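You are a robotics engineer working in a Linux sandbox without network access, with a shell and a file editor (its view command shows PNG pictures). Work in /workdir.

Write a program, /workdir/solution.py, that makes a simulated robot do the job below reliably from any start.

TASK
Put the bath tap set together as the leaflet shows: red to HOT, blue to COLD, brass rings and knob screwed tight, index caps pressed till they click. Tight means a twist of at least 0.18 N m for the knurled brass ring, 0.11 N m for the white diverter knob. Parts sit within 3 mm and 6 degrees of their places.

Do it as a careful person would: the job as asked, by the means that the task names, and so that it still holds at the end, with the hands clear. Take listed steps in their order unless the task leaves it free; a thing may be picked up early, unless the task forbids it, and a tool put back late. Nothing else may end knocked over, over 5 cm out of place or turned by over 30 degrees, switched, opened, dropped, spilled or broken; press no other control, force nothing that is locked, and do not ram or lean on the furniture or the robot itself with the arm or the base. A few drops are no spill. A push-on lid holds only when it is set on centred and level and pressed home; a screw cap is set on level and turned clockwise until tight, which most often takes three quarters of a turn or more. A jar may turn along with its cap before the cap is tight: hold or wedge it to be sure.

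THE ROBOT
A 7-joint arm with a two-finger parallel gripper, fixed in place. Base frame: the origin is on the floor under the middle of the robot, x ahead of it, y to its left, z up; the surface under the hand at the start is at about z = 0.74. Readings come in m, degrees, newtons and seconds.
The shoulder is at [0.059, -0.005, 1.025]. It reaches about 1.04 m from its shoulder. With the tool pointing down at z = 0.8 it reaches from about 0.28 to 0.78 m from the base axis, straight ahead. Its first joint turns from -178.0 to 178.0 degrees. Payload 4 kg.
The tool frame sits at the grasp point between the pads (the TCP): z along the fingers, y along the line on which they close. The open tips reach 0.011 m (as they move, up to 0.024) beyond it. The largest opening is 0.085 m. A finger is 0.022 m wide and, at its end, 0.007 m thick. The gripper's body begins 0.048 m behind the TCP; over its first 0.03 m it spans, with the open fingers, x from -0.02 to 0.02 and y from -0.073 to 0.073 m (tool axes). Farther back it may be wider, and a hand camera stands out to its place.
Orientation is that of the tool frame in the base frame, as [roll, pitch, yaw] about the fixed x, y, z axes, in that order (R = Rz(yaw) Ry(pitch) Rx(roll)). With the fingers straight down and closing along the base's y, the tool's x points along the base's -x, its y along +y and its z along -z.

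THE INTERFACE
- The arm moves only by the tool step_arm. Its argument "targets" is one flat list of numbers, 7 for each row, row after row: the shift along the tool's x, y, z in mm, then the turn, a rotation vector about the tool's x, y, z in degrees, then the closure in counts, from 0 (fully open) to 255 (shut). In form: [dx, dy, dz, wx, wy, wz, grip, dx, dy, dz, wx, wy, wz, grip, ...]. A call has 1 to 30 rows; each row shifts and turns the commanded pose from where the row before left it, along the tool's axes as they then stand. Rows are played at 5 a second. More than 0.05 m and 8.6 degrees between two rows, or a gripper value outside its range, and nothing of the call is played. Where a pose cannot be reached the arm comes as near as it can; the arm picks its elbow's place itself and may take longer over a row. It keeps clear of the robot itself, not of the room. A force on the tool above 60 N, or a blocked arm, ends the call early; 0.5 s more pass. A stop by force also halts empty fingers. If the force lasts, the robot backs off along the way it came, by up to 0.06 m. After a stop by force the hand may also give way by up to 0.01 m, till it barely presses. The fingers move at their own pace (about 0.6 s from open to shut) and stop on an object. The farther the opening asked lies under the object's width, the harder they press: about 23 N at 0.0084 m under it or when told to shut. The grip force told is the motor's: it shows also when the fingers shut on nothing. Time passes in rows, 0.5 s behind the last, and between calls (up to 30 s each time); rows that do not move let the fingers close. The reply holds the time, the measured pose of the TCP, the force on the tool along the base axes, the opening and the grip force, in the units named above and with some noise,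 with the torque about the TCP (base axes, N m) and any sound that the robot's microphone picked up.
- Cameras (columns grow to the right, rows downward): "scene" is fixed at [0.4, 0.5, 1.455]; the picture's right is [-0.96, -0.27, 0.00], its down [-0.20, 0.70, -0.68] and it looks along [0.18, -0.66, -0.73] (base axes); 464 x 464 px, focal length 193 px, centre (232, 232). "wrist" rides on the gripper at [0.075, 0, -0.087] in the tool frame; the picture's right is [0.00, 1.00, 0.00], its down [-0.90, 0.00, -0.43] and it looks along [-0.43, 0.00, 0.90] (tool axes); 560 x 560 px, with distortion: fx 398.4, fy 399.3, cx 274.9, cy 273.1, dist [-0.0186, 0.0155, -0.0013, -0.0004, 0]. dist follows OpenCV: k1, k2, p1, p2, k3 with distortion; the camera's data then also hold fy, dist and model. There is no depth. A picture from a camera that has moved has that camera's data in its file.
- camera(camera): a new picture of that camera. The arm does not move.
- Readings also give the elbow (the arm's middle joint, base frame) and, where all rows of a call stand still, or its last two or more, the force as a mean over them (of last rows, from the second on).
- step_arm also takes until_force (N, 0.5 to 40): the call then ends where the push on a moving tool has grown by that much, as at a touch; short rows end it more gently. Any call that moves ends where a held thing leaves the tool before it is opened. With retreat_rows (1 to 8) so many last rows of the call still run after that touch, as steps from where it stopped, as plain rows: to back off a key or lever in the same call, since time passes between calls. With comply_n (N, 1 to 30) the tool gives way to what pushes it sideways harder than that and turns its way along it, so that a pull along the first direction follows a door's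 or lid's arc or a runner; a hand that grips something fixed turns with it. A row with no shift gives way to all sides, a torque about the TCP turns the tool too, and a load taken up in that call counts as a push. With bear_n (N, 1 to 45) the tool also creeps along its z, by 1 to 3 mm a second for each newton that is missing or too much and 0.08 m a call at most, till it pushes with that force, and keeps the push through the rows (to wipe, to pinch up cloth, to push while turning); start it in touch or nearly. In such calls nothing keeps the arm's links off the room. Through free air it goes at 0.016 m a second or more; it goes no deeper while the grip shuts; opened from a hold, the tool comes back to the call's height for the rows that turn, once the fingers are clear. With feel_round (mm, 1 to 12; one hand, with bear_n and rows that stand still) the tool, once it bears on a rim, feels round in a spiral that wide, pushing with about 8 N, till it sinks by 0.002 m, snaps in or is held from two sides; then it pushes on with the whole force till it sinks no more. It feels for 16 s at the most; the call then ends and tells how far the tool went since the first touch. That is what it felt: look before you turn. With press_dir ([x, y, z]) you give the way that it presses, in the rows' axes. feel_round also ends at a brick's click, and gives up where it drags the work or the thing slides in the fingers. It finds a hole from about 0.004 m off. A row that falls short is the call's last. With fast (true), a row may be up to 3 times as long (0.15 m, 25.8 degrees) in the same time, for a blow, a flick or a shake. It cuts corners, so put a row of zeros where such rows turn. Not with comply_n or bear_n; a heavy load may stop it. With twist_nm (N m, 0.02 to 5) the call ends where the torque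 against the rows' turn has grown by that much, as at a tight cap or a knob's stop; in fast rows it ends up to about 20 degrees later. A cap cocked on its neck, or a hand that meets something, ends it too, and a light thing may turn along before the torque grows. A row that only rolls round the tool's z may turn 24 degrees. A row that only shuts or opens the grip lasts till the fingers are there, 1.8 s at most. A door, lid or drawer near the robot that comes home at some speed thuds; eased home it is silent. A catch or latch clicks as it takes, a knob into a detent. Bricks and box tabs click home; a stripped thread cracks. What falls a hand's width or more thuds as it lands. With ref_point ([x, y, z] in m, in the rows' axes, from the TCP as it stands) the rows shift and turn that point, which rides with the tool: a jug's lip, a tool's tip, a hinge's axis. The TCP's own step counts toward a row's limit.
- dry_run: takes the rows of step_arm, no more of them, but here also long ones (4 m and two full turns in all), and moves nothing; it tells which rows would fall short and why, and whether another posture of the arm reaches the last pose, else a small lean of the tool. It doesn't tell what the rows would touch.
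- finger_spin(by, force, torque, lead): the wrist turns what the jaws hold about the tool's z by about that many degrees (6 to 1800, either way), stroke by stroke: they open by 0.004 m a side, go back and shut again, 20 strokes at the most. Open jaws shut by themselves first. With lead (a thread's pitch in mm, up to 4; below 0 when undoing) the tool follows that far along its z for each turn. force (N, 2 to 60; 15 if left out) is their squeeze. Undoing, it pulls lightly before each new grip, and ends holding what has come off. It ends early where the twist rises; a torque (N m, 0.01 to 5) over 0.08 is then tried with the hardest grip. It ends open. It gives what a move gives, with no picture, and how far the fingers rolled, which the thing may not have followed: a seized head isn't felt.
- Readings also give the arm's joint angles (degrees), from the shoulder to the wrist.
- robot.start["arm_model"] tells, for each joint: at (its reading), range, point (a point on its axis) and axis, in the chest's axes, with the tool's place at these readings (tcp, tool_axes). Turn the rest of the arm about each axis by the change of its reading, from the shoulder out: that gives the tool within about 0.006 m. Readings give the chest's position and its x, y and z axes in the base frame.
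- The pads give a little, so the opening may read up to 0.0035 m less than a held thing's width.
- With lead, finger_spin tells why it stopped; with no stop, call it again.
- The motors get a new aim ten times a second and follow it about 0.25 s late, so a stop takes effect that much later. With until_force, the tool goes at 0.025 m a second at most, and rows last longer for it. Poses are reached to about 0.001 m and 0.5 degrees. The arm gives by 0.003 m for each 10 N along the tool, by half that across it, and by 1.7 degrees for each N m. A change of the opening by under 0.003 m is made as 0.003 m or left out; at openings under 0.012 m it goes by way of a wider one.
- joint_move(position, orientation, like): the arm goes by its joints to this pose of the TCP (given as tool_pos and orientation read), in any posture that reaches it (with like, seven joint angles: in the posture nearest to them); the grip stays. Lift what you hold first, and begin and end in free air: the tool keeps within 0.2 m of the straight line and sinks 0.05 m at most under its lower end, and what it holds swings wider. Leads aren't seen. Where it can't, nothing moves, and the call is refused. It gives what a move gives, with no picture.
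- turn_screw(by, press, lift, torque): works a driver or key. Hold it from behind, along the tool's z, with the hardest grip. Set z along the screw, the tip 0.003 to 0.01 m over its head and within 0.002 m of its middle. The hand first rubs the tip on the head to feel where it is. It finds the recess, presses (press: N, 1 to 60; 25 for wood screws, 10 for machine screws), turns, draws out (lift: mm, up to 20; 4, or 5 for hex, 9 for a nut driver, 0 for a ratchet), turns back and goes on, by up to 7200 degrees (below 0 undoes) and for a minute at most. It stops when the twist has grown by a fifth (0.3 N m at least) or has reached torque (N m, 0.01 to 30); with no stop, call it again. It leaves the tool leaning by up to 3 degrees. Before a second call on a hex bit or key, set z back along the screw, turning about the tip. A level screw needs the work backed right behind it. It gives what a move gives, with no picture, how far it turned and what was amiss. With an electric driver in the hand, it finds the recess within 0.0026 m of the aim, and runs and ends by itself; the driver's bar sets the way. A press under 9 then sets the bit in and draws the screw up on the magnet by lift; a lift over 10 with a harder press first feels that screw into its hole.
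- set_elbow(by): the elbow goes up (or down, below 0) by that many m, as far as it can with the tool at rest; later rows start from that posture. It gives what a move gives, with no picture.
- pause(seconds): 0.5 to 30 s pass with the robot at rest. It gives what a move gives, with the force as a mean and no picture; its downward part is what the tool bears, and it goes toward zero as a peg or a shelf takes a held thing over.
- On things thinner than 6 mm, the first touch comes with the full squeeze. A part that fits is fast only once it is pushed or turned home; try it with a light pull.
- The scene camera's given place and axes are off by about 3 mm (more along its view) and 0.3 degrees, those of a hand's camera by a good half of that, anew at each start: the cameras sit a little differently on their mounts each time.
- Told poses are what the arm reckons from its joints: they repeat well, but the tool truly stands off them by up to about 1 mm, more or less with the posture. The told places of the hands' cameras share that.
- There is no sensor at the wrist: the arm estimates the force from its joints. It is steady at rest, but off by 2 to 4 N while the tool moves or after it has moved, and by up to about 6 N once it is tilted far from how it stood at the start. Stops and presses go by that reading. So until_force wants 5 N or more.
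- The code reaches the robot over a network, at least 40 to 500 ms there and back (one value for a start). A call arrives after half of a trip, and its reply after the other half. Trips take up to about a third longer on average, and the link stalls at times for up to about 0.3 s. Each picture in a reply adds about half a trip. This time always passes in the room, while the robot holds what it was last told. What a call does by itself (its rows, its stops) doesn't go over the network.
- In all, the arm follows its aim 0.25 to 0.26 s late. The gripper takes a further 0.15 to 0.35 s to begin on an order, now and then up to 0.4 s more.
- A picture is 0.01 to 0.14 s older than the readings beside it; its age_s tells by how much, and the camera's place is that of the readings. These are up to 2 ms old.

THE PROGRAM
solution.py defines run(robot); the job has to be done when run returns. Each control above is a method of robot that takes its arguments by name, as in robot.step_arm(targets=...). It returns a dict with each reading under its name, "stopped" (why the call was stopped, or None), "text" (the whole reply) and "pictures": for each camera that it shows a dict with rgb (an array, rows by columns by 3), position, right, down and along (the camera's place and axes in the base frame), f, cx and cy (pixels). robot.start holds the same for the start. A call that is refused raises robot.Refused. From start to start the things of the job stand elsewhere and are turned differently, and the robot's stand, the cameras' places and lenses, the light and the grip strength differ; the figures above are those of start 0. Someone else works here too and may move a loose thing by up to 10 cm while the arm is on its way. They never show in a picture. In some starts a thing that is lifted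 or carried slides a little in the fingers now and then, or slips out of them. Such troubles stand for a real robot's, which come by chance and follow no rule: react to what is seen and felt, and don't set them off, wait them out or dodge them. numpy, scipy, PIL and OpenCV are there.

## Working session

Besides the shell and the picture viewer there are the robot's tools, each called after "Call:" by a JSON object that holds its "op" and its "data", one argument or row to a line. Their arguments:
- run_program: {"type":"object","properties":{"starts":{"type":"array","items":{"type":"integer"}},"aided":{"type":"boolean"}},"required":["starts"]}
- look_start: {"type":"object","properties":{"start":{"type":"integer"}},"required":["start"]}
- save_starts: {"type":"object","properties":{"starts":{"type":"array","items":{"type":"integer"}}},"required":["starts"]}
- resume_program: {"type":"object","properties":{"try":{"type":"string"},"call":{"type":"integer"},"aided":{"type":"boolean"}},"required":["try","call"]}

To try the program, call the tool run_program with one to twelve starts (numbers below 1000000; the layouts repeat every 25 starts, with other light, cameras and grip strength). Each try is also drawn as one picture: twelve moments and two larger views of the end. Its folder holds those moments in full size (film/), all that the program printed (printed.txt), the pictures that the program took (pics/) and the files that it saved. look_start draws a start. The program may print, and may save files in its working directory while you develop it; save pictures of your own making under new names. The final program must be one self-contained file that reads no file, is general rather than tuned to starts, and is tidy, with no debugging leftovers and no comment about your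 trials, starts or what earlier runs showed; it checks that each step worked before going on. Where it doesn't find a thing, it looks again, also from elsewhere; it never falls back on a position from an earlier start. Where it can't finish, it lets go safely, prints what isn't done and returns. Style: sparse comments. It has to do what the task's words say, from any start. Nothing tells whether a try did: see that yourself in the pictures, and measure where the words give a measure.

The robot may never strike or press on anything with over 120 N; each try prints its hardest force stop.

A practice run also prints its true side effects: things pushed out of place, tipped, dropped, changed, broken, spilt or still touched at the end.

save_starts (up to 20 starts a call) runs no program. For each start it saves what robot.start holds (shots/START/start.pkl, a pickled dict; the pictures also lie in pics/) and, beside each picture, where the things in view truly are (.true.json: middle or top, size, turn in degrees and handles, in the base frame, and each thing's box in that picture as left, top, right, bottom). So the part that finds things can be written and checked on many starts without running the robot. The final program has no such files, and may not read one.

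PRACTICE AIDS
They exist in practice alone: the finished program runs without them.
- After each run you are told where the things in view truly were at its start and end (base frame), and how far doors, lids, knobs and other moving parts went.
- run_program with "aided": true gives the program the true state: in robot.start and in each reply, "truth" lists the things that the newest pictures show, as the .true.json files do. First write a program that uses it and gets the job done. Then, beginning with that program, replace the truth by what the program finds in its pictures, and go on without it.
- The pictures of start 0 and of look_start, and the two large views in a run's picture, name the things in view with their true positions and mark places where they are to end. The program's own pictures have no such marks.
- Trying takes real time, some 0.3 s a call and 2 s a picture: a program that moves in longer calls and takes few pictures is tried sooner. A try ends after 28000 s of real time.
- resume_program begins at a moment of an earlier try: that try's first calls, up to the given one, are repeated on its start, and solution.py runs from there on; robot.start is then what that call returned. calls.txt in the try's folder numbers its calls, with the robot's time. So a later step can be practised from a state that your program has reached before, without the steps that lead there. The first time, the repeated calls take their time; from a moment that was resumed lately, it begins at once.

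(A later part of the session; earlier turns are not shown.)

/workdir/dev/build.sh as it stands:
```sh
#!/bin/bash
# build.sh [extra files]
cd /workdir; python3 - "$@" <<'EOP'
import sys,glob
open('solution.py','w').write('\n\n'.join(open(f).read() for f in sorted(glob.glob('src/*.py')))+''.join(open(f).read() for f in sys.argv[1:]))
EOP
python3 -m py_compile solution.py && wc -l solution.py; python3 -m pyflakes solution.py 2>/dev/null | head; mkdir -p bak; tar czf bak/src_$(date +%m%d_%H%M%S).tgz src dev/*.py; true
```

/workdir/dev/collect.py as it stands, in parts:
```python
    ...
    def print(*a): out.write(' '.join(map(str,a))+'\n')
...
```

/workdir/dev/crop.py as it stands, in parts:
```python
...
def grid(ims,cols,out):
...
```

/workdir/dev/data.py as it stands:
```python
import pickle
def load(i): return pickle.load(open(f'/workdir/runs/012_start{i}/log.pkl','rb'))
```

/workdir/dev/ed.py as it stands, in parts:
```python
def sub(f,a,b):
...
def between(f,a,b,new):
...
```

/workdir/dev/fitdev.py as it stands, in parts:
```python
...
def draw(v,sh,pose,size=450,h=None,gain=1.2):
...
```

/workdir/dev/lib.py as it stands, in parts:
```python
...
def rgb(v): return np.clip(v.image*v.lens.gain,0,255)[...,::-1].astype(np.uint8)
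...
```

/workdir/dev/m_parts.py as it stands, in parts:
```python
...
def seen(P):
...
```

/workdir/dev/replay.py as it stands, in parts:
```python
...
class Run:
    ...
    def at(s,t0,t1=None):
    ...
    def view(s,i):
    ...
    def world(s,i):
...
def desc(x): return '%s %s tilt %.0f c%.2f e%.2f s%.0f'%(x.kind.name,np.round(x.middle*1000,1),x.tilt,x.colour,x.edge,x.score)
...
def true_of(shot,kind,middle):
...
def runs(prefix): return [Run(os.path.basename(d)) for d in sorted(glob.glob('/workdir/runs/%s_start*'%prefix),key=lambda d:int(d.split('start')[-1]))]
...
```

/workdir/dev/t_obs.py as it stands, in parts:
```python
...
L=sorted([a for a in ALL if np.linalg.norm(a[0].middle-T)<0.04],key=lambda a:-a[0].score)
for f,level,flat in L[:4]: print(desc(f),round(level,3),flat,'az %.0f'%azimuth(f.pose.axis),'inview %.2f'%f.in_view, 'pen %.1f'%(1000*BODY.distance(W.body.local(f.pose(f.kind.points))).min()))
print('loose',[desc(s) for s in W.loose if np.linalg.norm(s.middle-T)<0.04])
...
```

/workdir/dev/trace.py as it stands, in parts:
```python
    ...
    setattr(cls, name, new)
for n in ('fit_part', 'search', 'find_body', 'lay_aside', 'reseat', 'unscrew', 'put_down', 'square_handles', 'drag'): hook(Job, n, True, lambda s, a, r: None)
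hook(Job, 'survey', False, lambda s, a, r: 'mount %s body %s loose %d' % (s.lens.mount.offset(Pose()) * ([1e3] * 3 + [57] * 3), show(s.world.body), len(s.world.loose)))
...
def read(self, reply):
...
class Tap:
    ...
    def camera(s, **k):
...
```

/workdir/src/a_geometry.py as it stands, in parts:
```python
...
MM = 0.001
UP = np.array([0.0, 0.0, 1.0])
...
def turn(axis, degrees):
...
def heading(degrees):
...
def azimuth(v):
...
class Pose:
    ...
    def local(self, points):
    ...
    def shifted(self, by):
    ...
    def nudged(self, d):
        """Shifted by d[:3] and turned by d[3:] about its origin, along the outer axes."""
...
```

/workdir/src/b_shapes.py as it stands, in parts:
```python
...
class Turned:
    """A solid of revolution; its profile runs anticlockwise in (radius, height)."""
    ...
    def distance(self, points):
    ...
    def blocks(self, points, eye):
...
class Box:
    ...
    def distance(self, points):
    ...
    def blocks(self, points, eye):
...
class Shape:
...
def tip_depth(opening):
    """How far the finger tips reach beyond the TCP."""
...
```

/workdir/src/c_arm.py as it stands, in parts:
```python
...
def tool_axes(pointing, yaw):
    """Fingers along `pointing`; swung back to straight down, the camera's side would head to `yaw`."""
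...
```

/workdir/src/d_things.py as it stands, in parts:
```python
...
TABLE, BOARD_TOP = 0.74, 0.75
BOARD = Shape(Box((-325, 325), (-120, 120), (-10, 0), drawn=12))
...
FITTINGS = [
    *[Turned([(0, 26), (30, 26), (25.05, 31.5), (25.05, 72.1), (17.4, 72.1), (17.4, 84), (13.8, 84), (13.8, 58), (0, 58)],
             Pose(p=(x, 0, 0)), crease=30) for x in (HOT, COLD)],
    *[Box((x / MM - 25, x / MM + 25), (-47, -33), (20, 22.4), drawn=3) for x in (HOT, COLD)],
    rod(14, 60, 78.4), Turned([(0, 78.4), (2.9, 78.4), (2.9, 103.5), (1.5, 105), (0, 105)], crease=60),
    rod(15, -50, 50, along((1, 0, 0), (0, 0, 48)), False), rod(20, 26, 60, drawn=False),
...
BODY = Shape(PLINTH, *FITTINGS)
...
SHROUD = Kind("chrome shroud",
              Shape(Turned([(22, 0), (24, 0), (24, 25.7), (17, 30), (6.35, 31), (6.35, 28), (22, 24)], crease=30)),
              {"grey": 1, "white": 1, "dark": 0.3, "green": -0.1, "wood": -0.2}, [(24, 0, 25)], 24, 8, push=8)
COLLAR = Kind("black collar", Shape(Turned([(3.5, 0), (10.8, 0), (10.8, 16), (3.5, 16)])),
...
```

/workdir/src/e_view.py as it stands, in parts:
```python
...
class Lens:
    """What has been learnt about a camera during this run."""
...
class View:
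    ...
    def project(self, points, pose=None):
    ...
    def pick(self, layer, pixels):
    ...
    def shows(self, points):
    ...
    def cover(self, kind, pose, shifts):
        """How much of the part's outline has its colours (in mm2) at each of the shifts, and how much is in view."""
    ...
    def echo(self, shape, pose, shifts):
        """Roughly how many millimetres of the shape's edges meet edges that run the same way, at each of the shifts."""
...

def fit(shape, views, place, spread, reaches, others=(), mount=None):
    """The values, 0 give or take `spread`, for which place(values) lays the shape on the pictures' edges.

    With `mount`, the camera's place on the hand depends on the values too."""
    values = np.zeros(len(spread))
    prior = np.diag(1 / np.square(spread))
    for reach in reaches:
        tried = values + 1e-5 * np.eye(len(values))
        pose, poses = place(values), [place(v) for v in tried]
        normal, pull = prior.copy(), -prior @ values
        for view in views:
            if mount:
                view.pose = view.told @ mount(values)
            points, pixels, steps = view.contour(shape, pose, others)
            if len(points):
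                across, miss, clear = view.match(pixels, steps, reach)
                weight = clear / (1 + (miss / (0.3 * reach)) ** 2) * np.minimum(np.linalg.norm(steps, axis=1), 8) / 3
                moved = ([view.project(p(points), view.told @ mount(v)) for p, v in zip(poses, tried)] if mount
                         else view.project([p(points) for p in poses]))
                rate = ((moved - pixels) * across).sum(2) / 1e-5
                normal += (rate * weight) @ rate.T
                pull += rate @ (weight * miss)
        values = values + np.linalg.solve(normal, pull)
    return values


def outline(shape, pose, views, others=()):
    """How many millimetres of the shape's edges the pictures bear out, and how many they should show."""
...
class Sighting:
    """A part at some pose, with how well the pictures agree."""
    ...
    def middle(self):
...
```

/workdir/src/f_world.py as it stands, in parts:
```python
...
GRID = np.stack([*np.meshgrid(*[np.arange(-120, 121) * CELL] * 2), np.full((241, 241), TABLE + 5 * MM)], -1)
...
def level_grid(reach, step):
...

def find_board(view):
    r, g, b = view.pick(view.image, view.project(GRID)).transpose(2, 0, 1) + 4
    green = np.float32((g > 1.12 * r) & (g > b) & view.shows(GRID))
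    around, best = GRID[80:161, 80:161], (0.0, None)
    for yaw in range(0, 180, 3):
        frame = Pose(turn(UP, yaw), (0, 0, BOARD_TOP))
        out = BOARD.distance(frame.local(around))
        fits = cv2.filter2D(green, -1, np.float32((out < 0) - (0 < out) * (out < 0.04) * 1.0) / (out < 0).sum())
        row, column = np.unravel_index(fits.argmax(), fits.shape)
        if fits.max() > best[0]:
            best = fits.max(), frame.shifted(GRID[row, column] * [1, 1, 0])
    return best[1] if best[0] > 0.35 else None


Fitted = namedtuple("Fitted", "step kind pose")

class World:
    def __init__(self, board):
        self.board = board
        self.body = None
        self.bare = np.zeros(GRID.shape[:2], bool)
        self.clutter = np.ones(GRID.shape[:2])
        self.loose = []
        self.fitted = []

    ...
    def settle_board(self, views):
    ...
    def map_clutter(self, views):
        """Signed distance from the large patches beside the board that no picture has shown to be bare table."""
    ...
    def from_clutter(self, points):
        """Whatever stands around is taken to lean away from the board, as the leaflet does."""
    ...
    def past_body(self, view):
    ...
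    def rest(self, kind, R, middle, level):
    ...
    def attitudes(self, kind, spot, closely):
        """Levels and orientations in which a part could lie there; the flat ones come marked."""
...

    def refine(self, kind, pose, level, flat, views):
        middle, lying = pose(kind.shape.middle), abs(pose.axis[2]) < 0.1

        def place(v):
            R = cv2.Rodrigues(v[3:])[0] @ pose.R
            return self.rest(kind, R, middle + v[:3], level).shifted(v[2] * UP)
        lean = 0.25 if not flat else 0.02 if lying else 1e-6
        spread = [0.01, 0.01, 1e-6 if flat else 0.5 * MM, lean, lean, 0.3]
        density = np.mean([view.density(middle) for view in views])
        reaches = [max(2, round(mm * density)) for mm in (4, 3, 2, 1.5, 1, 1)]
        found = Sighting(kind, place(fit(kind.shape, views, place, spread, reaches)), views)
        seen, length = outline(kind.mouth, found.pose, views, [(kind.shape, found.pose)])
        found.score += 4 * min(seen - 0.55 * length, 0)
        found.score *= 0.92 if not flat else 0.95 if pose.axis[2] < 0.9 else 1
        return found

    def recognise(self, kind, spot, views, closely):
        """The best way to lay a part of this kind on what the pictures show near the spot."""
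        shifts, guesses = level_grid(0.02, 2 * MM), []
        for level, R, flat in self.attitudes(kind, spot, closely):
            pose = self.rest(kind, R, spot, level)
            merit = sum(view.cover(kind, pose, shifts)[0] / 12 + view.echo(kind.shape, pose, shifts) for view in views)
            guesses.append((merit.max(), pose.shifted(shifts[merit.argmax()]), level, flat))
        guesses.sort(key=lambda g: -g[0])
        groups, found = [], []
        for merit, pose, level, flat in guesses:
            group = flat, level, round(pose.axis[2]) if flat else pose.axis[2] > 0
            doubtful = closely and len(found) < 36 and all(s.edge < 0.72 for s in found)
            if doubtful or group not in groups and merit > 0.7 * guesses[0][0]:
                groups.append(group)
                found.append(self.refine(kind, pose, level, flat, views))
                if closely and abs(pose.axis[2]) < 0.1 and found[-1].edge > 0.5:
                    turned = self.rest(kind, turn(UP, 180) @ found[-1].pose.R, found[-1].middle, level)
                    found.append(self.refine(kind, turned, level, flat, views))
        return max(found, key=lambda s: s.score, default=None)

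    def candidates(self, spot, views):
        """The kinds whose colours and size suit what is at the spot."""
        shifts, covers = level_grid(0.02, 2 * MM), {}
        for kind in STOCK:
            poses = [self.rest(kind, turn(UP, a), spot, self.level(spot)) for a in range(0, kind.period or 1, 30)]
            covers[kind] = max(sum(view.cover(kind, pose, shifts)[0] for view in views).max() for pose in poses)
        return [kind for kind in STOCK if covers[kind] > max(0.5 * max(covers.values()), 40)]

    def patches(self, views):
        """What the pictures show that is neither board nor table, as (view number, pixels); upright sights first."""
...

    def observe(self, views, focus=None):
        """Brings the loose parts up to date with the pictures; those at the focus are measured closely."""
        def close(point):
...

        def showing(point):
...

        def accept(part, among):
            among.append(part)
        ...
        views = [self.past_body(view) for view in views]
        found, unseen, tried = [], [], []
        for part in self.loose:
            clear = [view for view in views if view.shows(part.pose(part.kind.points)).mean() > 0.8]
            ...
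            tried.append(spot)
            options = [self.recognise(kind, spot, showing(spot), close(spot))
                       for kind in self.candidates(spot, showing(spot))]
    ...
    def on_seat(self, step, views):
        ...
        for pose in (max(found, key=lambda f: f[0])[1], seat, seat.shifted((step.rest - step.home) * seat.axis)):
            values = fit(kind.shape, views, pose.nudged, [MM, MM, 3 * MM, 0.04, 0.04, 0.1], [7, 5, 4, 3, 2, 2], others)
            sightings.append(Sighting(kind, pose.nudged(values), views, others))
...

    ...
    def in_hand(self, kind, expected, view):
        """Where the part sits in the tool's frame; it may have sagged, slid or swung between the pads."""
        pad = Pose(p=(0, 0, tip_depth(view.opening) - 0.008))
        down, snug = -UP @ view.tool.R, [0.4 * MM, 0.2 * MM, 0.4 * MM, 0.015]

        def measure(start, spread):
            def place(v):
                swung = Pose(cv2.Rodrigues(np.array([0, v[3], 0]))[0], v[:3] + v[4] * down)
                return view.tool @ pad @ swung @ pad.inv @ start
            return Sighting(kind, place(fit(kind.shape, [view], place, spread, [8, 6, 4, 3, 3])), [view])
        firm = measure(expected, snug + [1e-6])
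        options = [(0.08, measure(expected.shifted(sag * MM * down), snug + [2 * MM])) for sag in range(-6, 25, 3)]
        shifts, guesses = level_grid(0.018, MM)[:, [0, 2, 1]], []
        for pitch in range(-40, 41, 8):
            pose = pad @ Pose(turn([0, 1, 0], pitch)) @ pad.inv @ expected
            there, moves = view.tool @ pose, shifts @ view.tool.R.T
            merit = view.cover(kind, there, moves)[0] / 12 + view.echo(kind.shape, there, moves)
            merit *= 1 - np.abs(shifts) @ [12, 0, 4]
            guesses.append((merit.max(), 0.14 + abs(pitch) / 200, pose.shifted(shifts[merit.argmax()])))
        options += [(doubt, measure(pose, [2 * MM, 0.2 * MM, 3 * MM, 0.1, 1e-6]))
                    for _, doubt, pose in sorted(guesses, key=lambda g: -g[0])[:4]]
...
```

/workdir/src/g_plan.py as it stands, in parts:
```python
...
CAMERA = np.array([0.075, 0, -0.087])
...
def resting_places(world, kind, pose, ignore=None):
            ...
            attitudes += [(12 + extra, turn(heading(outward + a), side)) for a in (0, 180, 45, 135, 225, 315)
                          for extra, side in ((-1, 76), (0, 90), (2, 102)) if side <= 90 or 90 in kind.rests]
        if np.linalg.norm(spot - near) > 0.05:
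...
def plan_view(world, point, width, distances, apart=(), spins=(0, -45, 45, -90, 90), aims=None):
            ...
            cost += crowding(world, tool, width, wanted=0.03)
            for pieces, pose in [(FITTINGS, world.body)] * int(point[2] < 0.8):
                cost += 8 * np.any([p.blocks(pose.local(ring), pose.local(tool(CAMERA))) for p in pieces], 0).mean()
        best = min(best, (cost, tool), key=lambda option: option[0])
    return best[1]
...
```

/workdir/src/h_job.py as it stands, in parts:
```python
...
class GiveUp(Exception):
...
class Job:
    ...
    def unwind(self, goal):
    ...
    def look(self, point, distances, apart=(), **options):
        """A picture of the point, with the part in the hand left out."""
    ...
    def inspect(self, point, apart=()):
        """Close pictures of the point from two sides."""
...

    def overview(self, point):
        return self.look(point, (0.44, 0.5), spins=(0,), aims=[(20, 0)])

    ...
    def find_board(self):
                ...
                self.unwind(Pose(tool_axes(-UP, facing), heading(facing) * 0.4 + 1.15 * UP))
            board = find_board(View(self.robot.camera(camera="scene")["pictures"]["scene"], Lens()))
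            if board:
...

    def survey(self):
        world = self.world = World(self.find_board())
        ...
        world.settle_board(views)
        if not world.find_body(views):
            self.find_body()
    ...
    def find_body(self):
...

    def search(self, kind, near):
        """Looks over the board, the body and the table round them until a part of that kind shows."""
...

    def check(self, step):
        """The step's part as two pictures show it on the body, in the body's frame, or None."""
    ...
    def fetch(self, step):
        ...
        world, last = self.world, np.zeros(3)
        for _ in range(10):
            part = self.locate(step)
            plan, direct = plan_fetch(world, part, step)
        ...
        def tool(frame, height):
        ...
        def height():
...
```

```bash
cd /workdir && cat > /tmp/a.py <<'EOF'
exec(open('/workdir/dev/replay.py').read())
r=Run('019_start31'); ims=[]; top=[]
for t in (318.6,393.3,360.0):
    i=r.at(t); W=r.world(i+1); s=min([s for s in W.loose if s.kind is SHROUD],key=lambda s:abs(s.middle[0]-0.1))
    for j in (i-1,i):
        v=r.view(j); c=v.project(s.middle).astype(int); c=np.clip(c,70,490)
        top.append(cv2.resize(rgb(v)[c[1]-70:c[1]+70,c[0]-70:c[0]+70],(260,260),interpolation=cv2.INTER_CUBIC)); ims.append(draw(v,SHROUD.shape,s.pose,260))
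grid(top+ims,6,'/workdir/v/see.png')
EOF
OMP_NUM_THREADS=1 python3 /tmp/a.py
```

```text
(no output)
```

View /workdir/v/see.png

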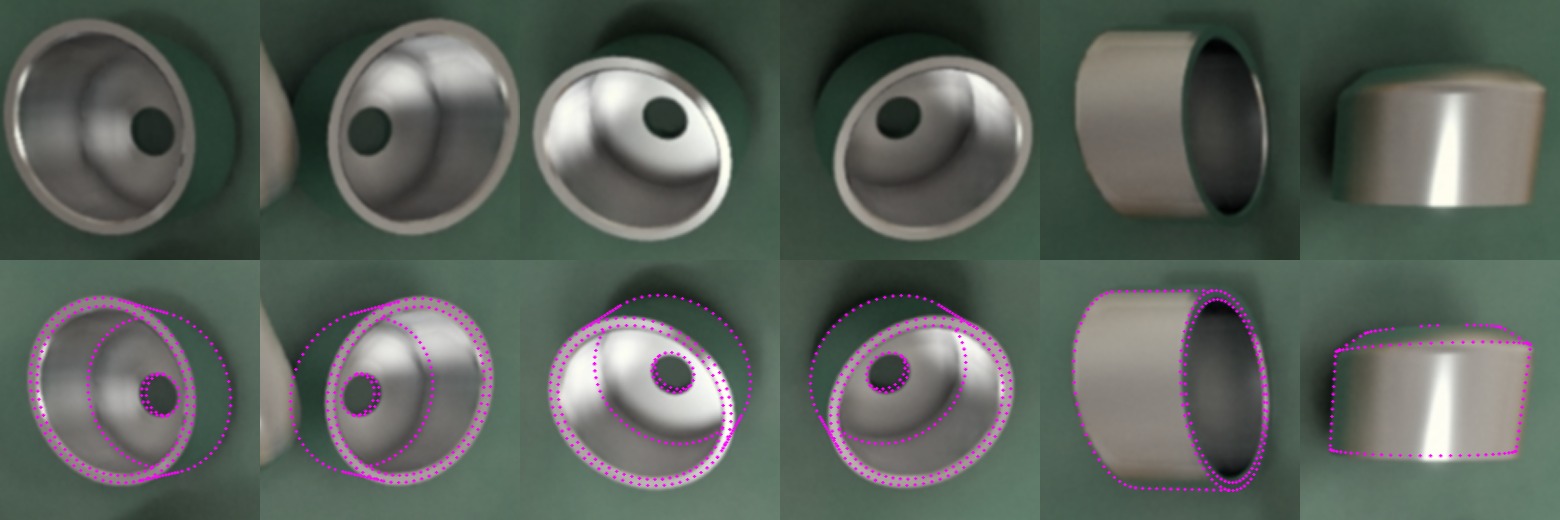

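```bash
cd /workdir && cat > /tmp/a.py <<'EOF'
exec(open('/workdir/dev/replay.py').read())
r=Run('019_start31'); D=[]
for t in (318.6,393.3,360.0,428.6,473.4,520.5,608.2,686.7):
    i=r.at(t); W=r.world(i+1); s=min([s for s in W.loose if s.kind is SHROUD],key=lambda s:abs(s.middle[0]-0.1))
    D.append((s.pose,[W.past_body(r.view(j)) for j in (i-1,i)]))
for ri,top in product((20.6,21,21.4,22),(28,29.5)):
    sh=Shape(Turned([(ri, 0), (24, 0), (24, 25.7), (17, 30), (6.35, 31), (6.35, top), (15, top-1.2), (18.5, top-3), (20.3, top-5), (ri, top-8)], crease=30))
    e=[]
    for pose,vs in D:
        p=pose.nudged(fit(sh,vs,pose.nudged,[2e-3]*2+[3e-4]+[.02]*3,[4,3,2,2])); a,b=outline(sh,p,vs); e.append(a/b)
    print(ri,top,np.round(np.array(e)*100))
EOF
OMP_NUM_THREADS=1 python3 /tmp/a.py; cat dev/ed.py; cat src/a_geometry.py | sed -n 1,83p
```

```text
20.6 28 [60.0 60.0 58.0 58.0 62.0 61.0 57.0 56.0]
20.6 29.5 [58.0 60.0 58.0 57.0 61.0 61.0 57.0 56.0]
21 28 [67.0 63.0 60.0 61.0 65.0 65.0 64.0 58.0]
21 29.5 [65.0 60.0 60.0 59.0 62.0 62.0 63.0 58.0]
21.4 28 [65.0 64.0 60.0 61.0 65.0 66.0 64.0 59.0]
21.4 29.5 [63.0 62.0 60.0 59.0 62.0 63.0 63.0 59.0]
22 28 [64.0 60.0 58.0 58.0 63.0 62.0 58.0 57.0]
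22 29.5 [61.0 57.0 58.0 56.0 59.0 59.0 55.0 57.0]
def sub(f,a,b):
    f='/workdir/src/'+[x for x in __import__('os').listdir('/workdir/src') if x.startswith(f+'_')][0]
    s=open(f).read(); assert s.count(a)==1,(f,s.count(a),a); open(f,'w').write(s.replace(a,b))
def between(f,a,b,new):
    f='/workdir/src/'+[x for x in __import__('os').listdir('/workdir/src') if x.startswith(f+'_')][0]
    s=open(f).read(); assert s.count(a)==1,(f,s.count(a),a); i=s.index(a); j=s.index(b,i+len(a)) if b else len(s); open(f,'w').write(s[:i]+new+s[j:])
from collections import namedtuple
from copy import copy
from functools import lru_cache, partial
from itertools import product

import cv2
import numpy as np
from scipy.spatial.transform import Rotation as Rot

MM = 0.001
UP = np.array([0.0, 0.0, 1.0])


# ---------------------------------------------------------------- geometry

def unit(v):
    v = np.asarray(v, float)
    return v / np.maximum(np.linalg.norm(v, axis=-1, keepdims=True), 1e-12)


def turn(axis, degrees):
    return cv2.Rodrigues(unit(axis) * np.radians(degrees))[0]


def rotvec(R):
    return Rot.from_matrix(R).as_rotvec()


def heading(degrees):
    return np.array([np.cos(np.radians(degrees)), np.sin(np.radians(degrees)), 0.0])


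def azimuth(v):
    return float(np.degrees(np.arctan2(v[1], v[0])))


def wrap(degrees, period=360.0):
    return (degrees + period / 2) % period - period / 2


def angle(a, b):
    return float(np.degrees(np.arccos(np.clip(unit(a) @ unit(b), -1, 1))))


def swing(a, b):
    """The smallest rotation that takes direction a to direction b."""
    axis = np.cross(a, b)
    if np.linalg.norm(axis) < 1e-9:
        axis = np.cross(a, [0.36, 0.48, 0.8])
    return turn(axis, angle(a, b))


class Pose:
    def __init__(self, R=None, p=(0, 0, 0)):
        self.R = np.eye(3) if R is None else np.array(R, float)
        self.p = np.array(p, float)

    def __matmul__(self, other):
        return Pose(self.R @ other.R, self.R @ other.p + self.p)

    def __call__(self, points):
        return np.asarray(points, float) @ self.R.T + self.p

    def local(self, points):
        return (np.asarray(points, float) - self.p) @ self.R

    @property
    def inv(self):
        return Pose(self.R.T, -self.R.T @ self.p)

    @property
    def axis(self):
        return self.R[:, 2]

    def shifted(self, by):
        return Pose(self.R, self.p + by)

    def nudged(self, d):
        """Shifted by d[:3] and turned by d[3:] about its origin, along the outer axes."""
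        return Pose(cv2.Rodrigues(np.array(d[3:], float))[0] @ self.R, self.p + d[:3])

    def offset(self, other):
        return np.r_[self.p - other.p, rotvec(self.R @ other.R.T)]
```

```bash
cd /workdir && cat > /tmp/e.py <<'EOF'
exec(open('dev/ed.py').read())
sub('d','''              Shape(Turned([(22, 0), (24, 0), (24, 25.7), (17, 30), (6.35, 31), (6.35, 28), (22, 24)], crease=30)),
''','''              Shape(Turned([(21.2, 0), (24, 0), (24, 25.7), (17, 30), (6.35, 31), (6.35, 28),
                            (15, 26.8), (18.5, 25), (20.3, 23), (21.2, 20)], crease=30)),
''')
between('f','def find_board(view):','Fitted = ','''def find_board(views):
    """Where the board's outline best has green just inside it and none just outside."""
    green = np.zeros(GRID.shape[:2], np.float32)
    for view in views:
        r, g, b = view.pick(view.image, view.project(GRID)).transpose(2, 0, 1) + 4
        green[(g > 1.12 * r) & (g > b) & view.shows(GRID)] = 1
    around, best = GRID[80:161, 80:161], (0.0, None)
    for yaw in range(0, 180, 3):
        frame = Pose(turn(UP, yaw), (0, 0, BOARD_TOP))
        out = np.abs(frame.local(around)[..., :2]) - BOARD.high[:2]
        rim = -np.sign(out.max(2)) * (np.abs(out.max(2)) < 0.03) * np.where(out.argmax(2), 1, 2)
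        fits = cv2.filter2D(green, -1, np.float32(rim / rim[rim > 0].sum()))
        row, column = np.unravel_index(fits.argmax(), fits.shape)
        if fits.max() > best[0]:
            best = fits.max(), frame.shifted(GRID[row, column] * [1, 1, 0])
    return best[1] if best[0] > 0.3 else None


''')
EOF
python3 /tmp/e.py; head -4 dev/lib.py; cat > dev/t_board.py <<'EOF'
exec(open('/workdir/dev/replay.py').read())
import json,inspect
src=open('/workdir/src/f_world.py').read(); src=src[src.index('def find_board'):src.index('Fitted = ')]
src=src.replace('        row, column','        ALL.append(fits)\n        row, column'); exec(src)
out=[]
for d in sorted(glob.glob('shots/*'),key=lambda d:int(d[6:])):
    st=pickle.load(open(d+'/start.pkl','rb')); ALL=[]
    T=json.load(open(d+'/pics/000_scene.true.json')); T=T if isinstance(T,list) else T.get('things',T)
    tb=[t for t in T if 'board' in t['name']]
    b=find_board([View(st['pictures']['scene'],Lens())]); M=np.max(ALL,0)
    c=np.array(tb[0]['centre']) if tb else b.p
    far=np.linalg.norm((GRID-c)[...,:2],axis=2)>0.08
    out.append('%s:%d/%d/%d'%(d[6:],np.linalg.norm((b.p-c)[:2])*1000 if b else -1,100*M[~far].max(),100*M[far].max()))
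print(' '.join(out))
out=[]
for r in runs('019')+runs('018'):
    ALL=[]; vs=[r.view(i) for i in range(5)]; b=find_board(vs); M=np.max(ALL,0)
    c=np.array([t for s in r.shots for t in (s['truth'] or []) if 'board' in t['name']][0]['centre']); far=np.linalg.norm((GRID-c)[...,:2],axis=2)>0.08
    out.append('%s:%d/%d/%d'%(r.dir[-2:],np.linalg.norm((b.p-c)[:2])*1000 if b else -1,100*M[~far].max(),100*M[far].max()))
print(' '.join(out))
EOF
OMP_NUM_THREADS=1 python3 dev/t_board.py
```

```text
import sys, time, glob, os, json; sys.path.insert(0,'/workdir/dev')
from data import *; from crop import *
for f in sorted(glob.glob('/workdir/src/*.py')): exec(compile(open(f).read(),f,'exec'))
np.set_printoptions(precision=3,suppress=True,linewidth=200)
0:0/56/38 1:8/74/49 2:0/57/46 3:3/70/45 4:0/74/49 5:2/72/53 6:10/67/37 7:0/67/44 8:0/62/41 9:1/57/36 10:1/77/55 11:0/75/47 33:6/42/40 50:0/65/43 51:0/55/51 52:5/77/51 53:7/72/48 54:8/63/46 55:0/76/53 56:3/66/45 57:6/60/43 58:6/55/36 59:0/64/36 60:0/77/49 61:0/67/49 83:0/61/44 108:0/57/37 133:16/58/46 158:0/60/38 183:0/72/47 208:6/76/49 233:0/72/44
25:1/81/42 27:5/80/51 30:2/83/55 31:3/81/52 33:6/76/53 35:1/88/56 t1:2/87/56 t2:5/81/50 t3:3/85/54 t4:6/80/45 t5:2/82/55 t7:5/83/55 t8:7/77/55 t9:1/78/50 11:3/83/59
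```

```bash
cd /workdir && cat > /tmp/a.py <<'EOF'
exec(open('/workdir/dev/replay.py').read())
r=Run('019_start35'); W=r.world(r.at(450)); seen={}
for i in r.at(300,470):
    for t in r.shots[i]['truth'] or []:
        if 'ring' in t['name']: seen.setdefault(tuple(np.round(t['centre'],2)),[]).append(i)
for k,v in seen.items(): print(np.array(k)*1000,W.board.local(k)*1000,W.from_clutter(np.array(k)),v)
EOF
OMP_NUM_THREADS=1 python3 /tmp/a.py
```

```text
[ -30.0 -170.0  140.0] [ -55.2  477.9 -610.0] -0.09390699118375778 [47]
[  90.0 -720.0  760.0] [-258.2  -47.2   10.0] 0.10984499007463455 [47, 48, 49, 50, 51, 52, 53, 54, 55]
[ -40.0 -170.0   70.0] [ -63.6  483.4 -680.0] -0.09787598997354507 [48, 49, 50, 51, 52, 53, 54, 55, 56, 57, 58, 59, 60, 61, 62, 63, 64, 65, 66, 67, 68, 69, 70, 71, 72, 73, 74, 75, 76, 77, 78, 79, 80]
[ 340.0 -500.0  920.0] [ 71.6  -1.4 170.0] 0.25565895438194275 [56]
[ 360.0 -520.0  840.0] [ 77.3 -29.1  90.0] 0.18975196778774261 [57, 58, 59, 60, 61, 62, 63, 64, 65, 66, 67, 68, 69, 70, 71, 72, 73, 74, 75, 76, 77, 78, 79, 80]
```

```bash
cd /workdir && cat > /tmp/e.py <<'EOF'
exec(open('dev/ed.py').read())
sub('f','best[0] > 0.3 else','best[0] > 0.25 else')
sub('a','''    def offset(self, other):''','''    def turned(self, R, about):
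        return Pose(R @ self.R, about + R @ (self.p - about))

    def offset(self, other):''')
sub('e','''def fit(shape, views''','''def best_shift(kind, poses, shifts, views, odds=1):
    """The merit of the pose and shift that best lay the part on the pictures, and that shifted pose."""
    merits = odds * np.array([sum(v.cover(kind, pose, shifts)[0] / 12 + v.echo(kind.shape, pose, shifts) for v in views)
                              for pose in poses])
    return merits.max(), poses[merits.max(1).argmax()].shifted(shifts[merits.max(0).argmax()])


def align(kind, pose, turns, shifts, views):
    """Tries each of the turns (degrees, axis) both ways and keeps what suits the pictures best."""
    for degrees, axis in turns:
        poses = [pose.turned(turn(axis, a), pose(kind.shape.middle)) for a in (0, -degrees, degrees)]
        pose = best_shift(kind, poses, shifts, views)[1]
    return pose


def fit(shape, views''')
sub('f','''        self.loose = []
        self.fitted = []''','''        self.loose, self.fitted, self.unknown = [], [], []''')
between('f','    def refine(self','    def candidates(','''    def weigh(self, kind, place, spread, views, odds):
        """Fits the part closely. Its score counts how likely it is to lie so, and whether its bore shows if it should."""
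        middle = place(np.zeros(6))(kind.shape.middle)
        density = np.mean([view.density(middle) for view in views])
        reaches = [max(2, round(mm * density)) for mm in (4, 3, 2, 1.5, 1, 1)]
        found = Sighting(kind, place(fit(kind.shape, views, place, spread, reaches)), views)
        seen, length = outline(kind.mouth, found.pose, views, [(kind.shape, found.pose)])
        found.score = (found.score + 4 * min(seen - 0.55 * length, 0)) * odds
        return found

    def refine(self, kind, pose, level, flat, views):
        if abs(pose.axis[2]) < 0.9:
            pose = align(kind, pose, [(9, UP), (4, UP)], level_grid(5 * MM, MM), views)

        def place(v):
            R = cv2.Rodrigues(v[3:])[0] @ pose.R
            return self.rest(kind, R, pose(kind.shape.middle) + v[:3], level).shifted(v[2] * UP)
        lean = 0.25 if not flat else 0.02 if abs(pose.axis[2]) < 0.1 else 1e-6
        spread = [0.01, 0.01, 1e-6 if flat else 0.5 * MM, lean, lean, 0.3]
        return self.weigh(kind, place, spread, views, 0.92 if not flat else 0.95 if pose.axis[2] < 0.9 else 1)

    def refine_freely(self, kind, pose, views):
        """For a part that leans on something: only the pictures tell its height."""
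        shifts = np.array(list(product(np.arange(-6, 7, 1.5) * MM, repeat=3)))
        pose = align(kind, pose, product((20, 10, 5), np.eye(3)), shifts, views)

        def place(v):
            return pose.turned(cv2.Rodrigues(v[3:])[0], pose(kind.shape.middle)).shifted(v[:3])
        return self.weigh(kind, place, [0.01] * 3 + [0.25] * 3, views, 0.8)

    def recognise(self, kind, spot, views, closely):
        """The best way to lay a part of this kind on what the pictures show near the spot."""
        shifts = level_grid(0.02, 2 * MM)
        guesses = [(*best_shift(kind, [self.rest(kind, R, spot, level)], shifts, views), level, flat)
                   for level, R, flat in self.attitudes(kind, spot, closely)]
        guesses.sort(key=lambda g: -g[0])
        groups, found = [], []

        def doubtful():
            return closely and all(s.edge < 0.72 for s in found)
        for merit, pose, level, flat in guesses:
            group = flat, level, round(pose.axis[2]) if flat else pose.axis[2] > 0
            if doubtful() and len(found) < 30 or group not in groups and merit > 0.7 * guesses[0][0]:
                groups.append(group)
                found.append(self.refine(kind, pose, level, flat, views))
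                if closely and abs(pose.axis[2]) < 0.1 and found[-1].edge > 0.5:
                    found.append(self.refine(kind, found[-1].pose.turned(turn(UP, 180), found[-1].middle), level, flat, views))
        if doubtful() and len(views) > 1:
            found += [self.refine_freely(kind, s.pose, views) for s in sorted(found, key=lambda s: -s.score)[:3]]
        return max(found, key=lambda s: s.score, default=None)

''')
sub('f','''        found, unseen, tried = [], [], []
''','''        found, unseen, tried, self.unknown = [], [], [], []
''')
between('f','''            options = [self.recognise(''','''        self.loose = []
        for part in sorted(found''','''            kinds = self.candidates(spot, showing(spot))
            options = [self.recognise(kind, spot, showing(spot), close(spot)) for kind in kinds]
            best = max(filter(None, options), key=lambda s: s.score, default=None)
            if best and self.credible(best):
                accept(best, found)
                patches.append((i, blob))
            else:
                self.unknown.append((spot, kinds))
''')
sub('f','''    def observe(self''','''    def credible(self, part):
        plain = part.in_view > 0.6 and part.colour > 0.3 and part.edge > 0.42
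        sharp = part.in_view > 0.3 and part.colour > 0.1 and part.edge > 0.5 + 12 / part.length
        return ((plain or sharp) and self.from_clutter(part.middle) > 0
                and BODY.distance(self.body.local(part.pose(part.kind.points))).min() > -4 * MM)

    def observe(self''')
between('f','''        found = []
        for spin in range(0, kind.period or 1, 15):''','''            values = fit(kind.shape, views, pose.nudged''','''        guess = best_shift(kind, [seat @ Pose(turn(UP, spin)) for spin in range(0, kind.period or 1, 15)], shifts, views)[1]
        sightings = []
        for pose in (guess, seat, seat.shifted((step.rest - step.home) * seat.axis)):
''')
between('f','''        shifts, guesses = level_grid(0.018''','''        options += [(doubt''','''        shifts, guesses = level_grid(0.018, MM)[:, [0, 2, 1]], []
        for pitch in range(-40, 41, 8):
            pose = view.tool @ expected.turned(turn([0, 1, 0], pitch), pad)
            merit, pose = best_shift(kind, [pose], shifts @ view.tool.R.T, [view], 1 - np.abs(shifts) @ [12, 0, 4])
            guesses.append((merit, 0.14 + abs(pitch) / 200, view.tool.inv @ pose))
''')
sub('f','pad = Pose(p=(0, 0, tip_depth(view.opening) - 0.008))','pad = np.array([0, 0, tip_depth(view.opening) - 0.008])')
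sub('f','''                swung = Pose(cv2.Rodrigues(np.array([0, v[3], 0]))[0], v[:3] + v[4] * down)
                return view.tool @ pad @ swung @ pad.inv @ start
''','''                return view.tool @ start.turned(turn([0, 1, 0], np.degrees(v[3])), pad).shifted(v[:3] + v[4] * down)
''')
sub('g','((-1, 76), (0, 90), (2, 102))','((6, 76), (0, 90), (6, 102))')
sub('g','''            for pieces, pose in [(FITTINGS, world.body)] * int(point[2] < 0.8):
                cost += 8 * np.any([p.blocks(pose.local(ring), pose.local(tool(CAMERA))) for p in pieces], 0).mean()
''','''        if world.body and point[2] < 0.8:
            eye = world.body.local(tool(CAMERA))
            beyond = eye + 1.2 * (world.body.local(ring) - eye)
            cost += 14 * np.any([piece.blocks(beyond, eye) for piece in FITTINGS], 0).mean()
''')
sub('h','find_board(View(self.robot.camera(camera="scene")["pictures"]["scene"], Lens()))','find_board([View(self.robot.camera(camera="scene")["pictures"]["scene"], Lens())])')
between('h','    def survey(self):','        if not world.find_body(views):','''    def view_board(self):
        """Pictures along the whole board, taken anew if they show it to lie elsewhere."""
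        board = self.find_board()
        for _ in range(4):
            self.world, facing = World(board), azimuth(board.p)
            self.unwind(Pose(tool_axes(-UP, facing), heading(facing) * 0.45 + 1.1 * UP))
            views = [self.overview(board([x, 0, 0])) for x in np.linspace(-0.34, 0.34, 5)]
            seen = find_board(views)
            if seen and np.linalg.norm(seen.p - board.p) < 0.04 and abs(seen.R[:, 0] @ board.R[:, 1]) < 0.15:
                self.world.board = seen
                self.world.settle_board(views)
                return views
            board = seen or self.find_board()
        raise GiveUp("the green board could not be measured")

    def survey(self):
        views, world = self.view_board(), self.world
''')
between('h','    def search(self, kind, near):','    def check(self','''    def search(self, near):
        """Pictures of the board, the body and the table round them, one by one and then again from other sides."""
        world = self.world

        def nearest_first(places):
            return sorted((p for p in places if 0.22 < np.hypot(*p[:2]) < 1.1), key=lambda p: np.linalg.norm(p - near))
        for spin, aside in ((0, 0.22), (50, 0.36)):
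            board = [near * [1, 1, 0] + BOARD_TOP * UP] + [world.board([x, 0, 0]) for x in np.linspace(-0.34, 0.34, 5)]
            table = [world.board([x, y, 0]) for x in np.linspace(-0.5, 0.5, 6) for y in (-aside, aside)]
            yield from (self.overview(place, spin) for place in nearest_first(board))
            for x, y in product((-0.035, 0.035), (-0.04, 0.04)):
                yield self.look(world.body([x, y * aside / 0.22, 0.025]), (0.25, 0.3))
            yield from (self.overview(place, spin) for place in nearest_first(table))

    def locate(self, step):
        """A loose part for the step, measured just now."""
        world, kind = self.world, step.kind
        seat = near = world.body([step.x, 0, 0])
        looks, hunches, search = [], [], None

        def eyes(place):
            return [eye for point, eye in looks if np.linalg.norm(point - place) < 0.025]
        while len(looks) < 80:
            known = sorted((p.middle for p in world.loose if p.kind is kind), key=lambda p: np.linalg.norm(p - seat))
            leads = [p for p in known if len(eyes(p)) < 8] + [p for p in hunches if not eyes(p)]
            if leads:
                near = leads[0]
                views = self.inspect(near, eyes(near)[-4:])
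                looks += [(near, view.pose.p) for view in views]
                world.observe(views, near)
                for part in world.loose:
                    if part.kind is kind and np.linalg.norm(part.middle - near) < 0.025 and part.edge > 0.5:
                        if all(Sighting(kind, part.pose, [view]).edge > 0.35 for view in views):
                            return part
            else:
                search = search or self.search(near)
                view = next(search, None)
                if not view:
                    break
                world.find_body([view])
                world.map_clutter([view])
                world.observe([view])
            hunches += [spot for spot, kinds in world.unknown if kind in kinds]
        raise GiveUp(f"no {kind.name} was found")

''')
sub('h','''    def overview(self, point):
        return self.look(point, (0.44, 0.5), spins=(0,), aims''','''    def overview(self, point, spin=0):
        return self.look(point, (0.44, 0.5), spins=(spin,), aims''')
sub('h','''        for _ in range(10):
            part = self.locate''','''        for _ in range(16):
            part = self.locate''')
sub('a','from functools import lru_cache, partial','from functools import lru_cache')
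EOF
python3 /tmp/e.py; sed -i "s/for n in ('fit_part', 'search', /for n in ('fit_part', 'search', /" dev/trace.py; dev/build.sh dev/trace.py dev/chaos.py; grep -n "partial" src/*.py; export OMP_NUM_THREADS=1; sed -i 's/in L\[:4\]/in L[:2]/' dev/t_obs.py; time python3 dev/t_obs.py 019_start27 20,21 'red cart'; python3 dev/t_obs.py 019_start27 59,60 'blue cart'; python3 dev/t_obs.py 019_start30 60 ring 0.36,-0.48; python3 dev/t_obs.py 019_start25 71 shroud 0.425,0.31; python3 dev/t_obs.py 019_start27 85,86 collar
```

```text
1927 solution.py
([0.247, -0.567, 0.763], 90, -79.0)
([0.247, -0.567, 0.763], 90, -79.0)
red cartridge [ 247.8 -567.3  762.5] tilt 90 c0.81 e0.65 s385 0.75 True az 12 inview 1.00 pen 27.4
red cartridge [ 247.8 -567.3  762.5] tilt 90 c0.80 e0.65 s380 0.75 True az 12 inview 1.00 pen 27.4
loose ['red cartridge [ 247.8 -567.3  762.5] tilt 90 c0.81 e0.65 s385']
([0.266, -0.549, 0.767], 82, 120.0)
([0.266, -0.549, 0.767], 82, 120.0)
red cartridge [ 247.9 -570.3  762.4] tilt 92 c0.75 e0.66 s392 0.75 True az 12 inview 1.00 pen 27.4
red cartridge [ 247.9 -570.3  762.4] tilt 92 c0.76 e0.66 s392 0.75 True az 12 inview 1.00 pen 27.4
loose ['red cartridge [ 247.9 -570.3  762.4] tilt 92 c0.75 e0.66 s392', 'blue cartridge [ 265.5 -549.3  763.3] tilt 89 c0.82 e0.62 s346']
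([0.361, -0.483, 0.77], 90, 31.0)
brass ring [ 362.0 -479.4  770.5] tilt 90 c1.00 e0.91 s133 0.75 True az 125 inview 0.46 pen -2.4
brass ring [ 353.7 -485.6  792.4] tilt 90 c0.99 e0.86 s95 0.772 True az 127 inview 0.43 pen -5.7
loose ['brass ring [ 362.0 -479.4  770.5] tilt 90 c1.00 e0.91 s133']
([0.425, 0.311, 0.765], 90, 13.0)
chrome shroud [423.8 315.6 764.1] tilt 91 c0.38 e0.57 s181 0.74 True az 103 inview 1.00 pen 245.3
chrome shroud [420.6 314.0 755.5] tilt 0 c0.31 e0.30 s91 0.74 True az -37 inview 1.00 pen 249.1
loose ['chrome shroud [423.8 315.6 764.1] tilt 91 c0.38 e0.57 s181']
([0.191, -0.39, 0.78], 0, -17.0)
([0.191, -0.39, 0.78], 0, -17.0)
black collar [ 191.4 -389.7  780.0] tilt 0 c0.97 e0.86 s90 0.772 True az -118 inview 0.37 pen -0.4
black collar [ 192.9 -391.6  782.8] tilt 90 c0.93 e0.63 s63 0.772 True az -64 inview 0.36 pen -0.2
loose ['black collar [ 191.4 -389.7  780.0] tilt 0 c0.97 e0.86 s90']
real	0m4.878s
user	0m4.830s
sys	0m0.048s
```

```bash
cd /workdir && python3 - <<'EOF'
exec(open('dev/ed.py').read())
sub('f','[0.25] * 3, views, 0.8)','[0.25] * 3, views, 0.86)')
EOF
cat > dev/t_over.py <<'EOF'
"""single views with nothing held: false and missed parts"""
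exec(open('/workdir/dev/replay.py').read())
from multiprocessing import Pool
def one(name):
    r=Run(name); out=[]; n=[0,0,0]
    for i in range(10,len(r.shots),int(os.environ.get('EVERY',9))):
        if r.shots[i]['held'] or not r.shots[i]['truth']: continue
        W=r.world(min(i+3,len(r.shots)-1)); W.loose=[]; v=r.view(i); W.observe([v]); n[0]+=1
        for s in W.loose:
            t=true_of(r.shots[i],s.kind,s.middle); n[1]+=1
            if not t or np.linalg.norm((s.middle-t['centre'])[:2])>0.03: out.append(('%s %d %s iv%.2f L%.0f'%(name,i,desc(s),s.in_view,s.length),draw(v,s.kind.shape,s.pose,200,text=name[-2:]+' %d '%i+s.kind.name)))
        n[2]+=sum(bool(k) for _,k in W.unknown)
    return out,n
with Pool(2) as p: res=p.map(one,[os.path.basename(r.dir) for a in sys.argv[1:] for r in runs(a)])
print('views, parts, unknown',np.sum([n for _,n in res],0)); bad=sum([o for o,_ in res],[])
for t,_ in bad[:24]: print(t)
if bad: grid([im for _,im in bad[:24]],8,'v/see.png')
EOF
export OMP_NUM_THREADS=1; time python3 dev/t_over.py 019; (python3 dev/t_locate.py 019 018 > /tmp/loc.txt 2>&1 &)
```

```text
views, parts, unknown [ 71 222 164]
019_start31 100 red cartridge [ 235.6 -344.2  752.4] tilt 90 c0.59 e0.55 s110 iv0.82 L188
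real	0m47.738s
user	1m30.909s
sys	0m0.379s
```

```bash
cd /workdir && cat > /tmp/a.py <<'EOF'
exec(open('/workdir/dev/replay.py').read())
ims=[]; n=0
for name,t0,t1 in (('019_start35',361,461),('019_start25',423,525),('019_start27',417,527)):
    r=Run(name); idx=r.at(t0,t1); W=r.world(idx[0]); H=[]
    for i in idx:
        v=r.view(i); W.map_clutter([v]); W.observe([v]); n+=1
        for spot,kinds in W.unknown:
            if kinds and all(np.linalg.norm(spot-h)>0.025 for h in H):
                H.append(spot); c=np.clip(v.project(spot),40,520).astype(int); im=rgb(v).copy(); cv2.circle(im,tuple(v.project(spot).astype(int).tolist()),2,(255,0,255),-1)
                im=cv2.resize(im[c[1]-40:c[1]+40,c[0]-40:c[0]+40],(130,130)); cv2.putText(im,' '.join(k.name.split()[-1][:3] for k in kinds),(2,12),0,0.4,(255,255,0),1); ims.append(im)
    print(name,len(H))
grid(ims[:60],12,'v/see.png')
EOF
OMP_NUM_THREADS=1 python3 /tmp/a.py
```

```text
019_start35 16
019_start25 19
019_start27 14
```

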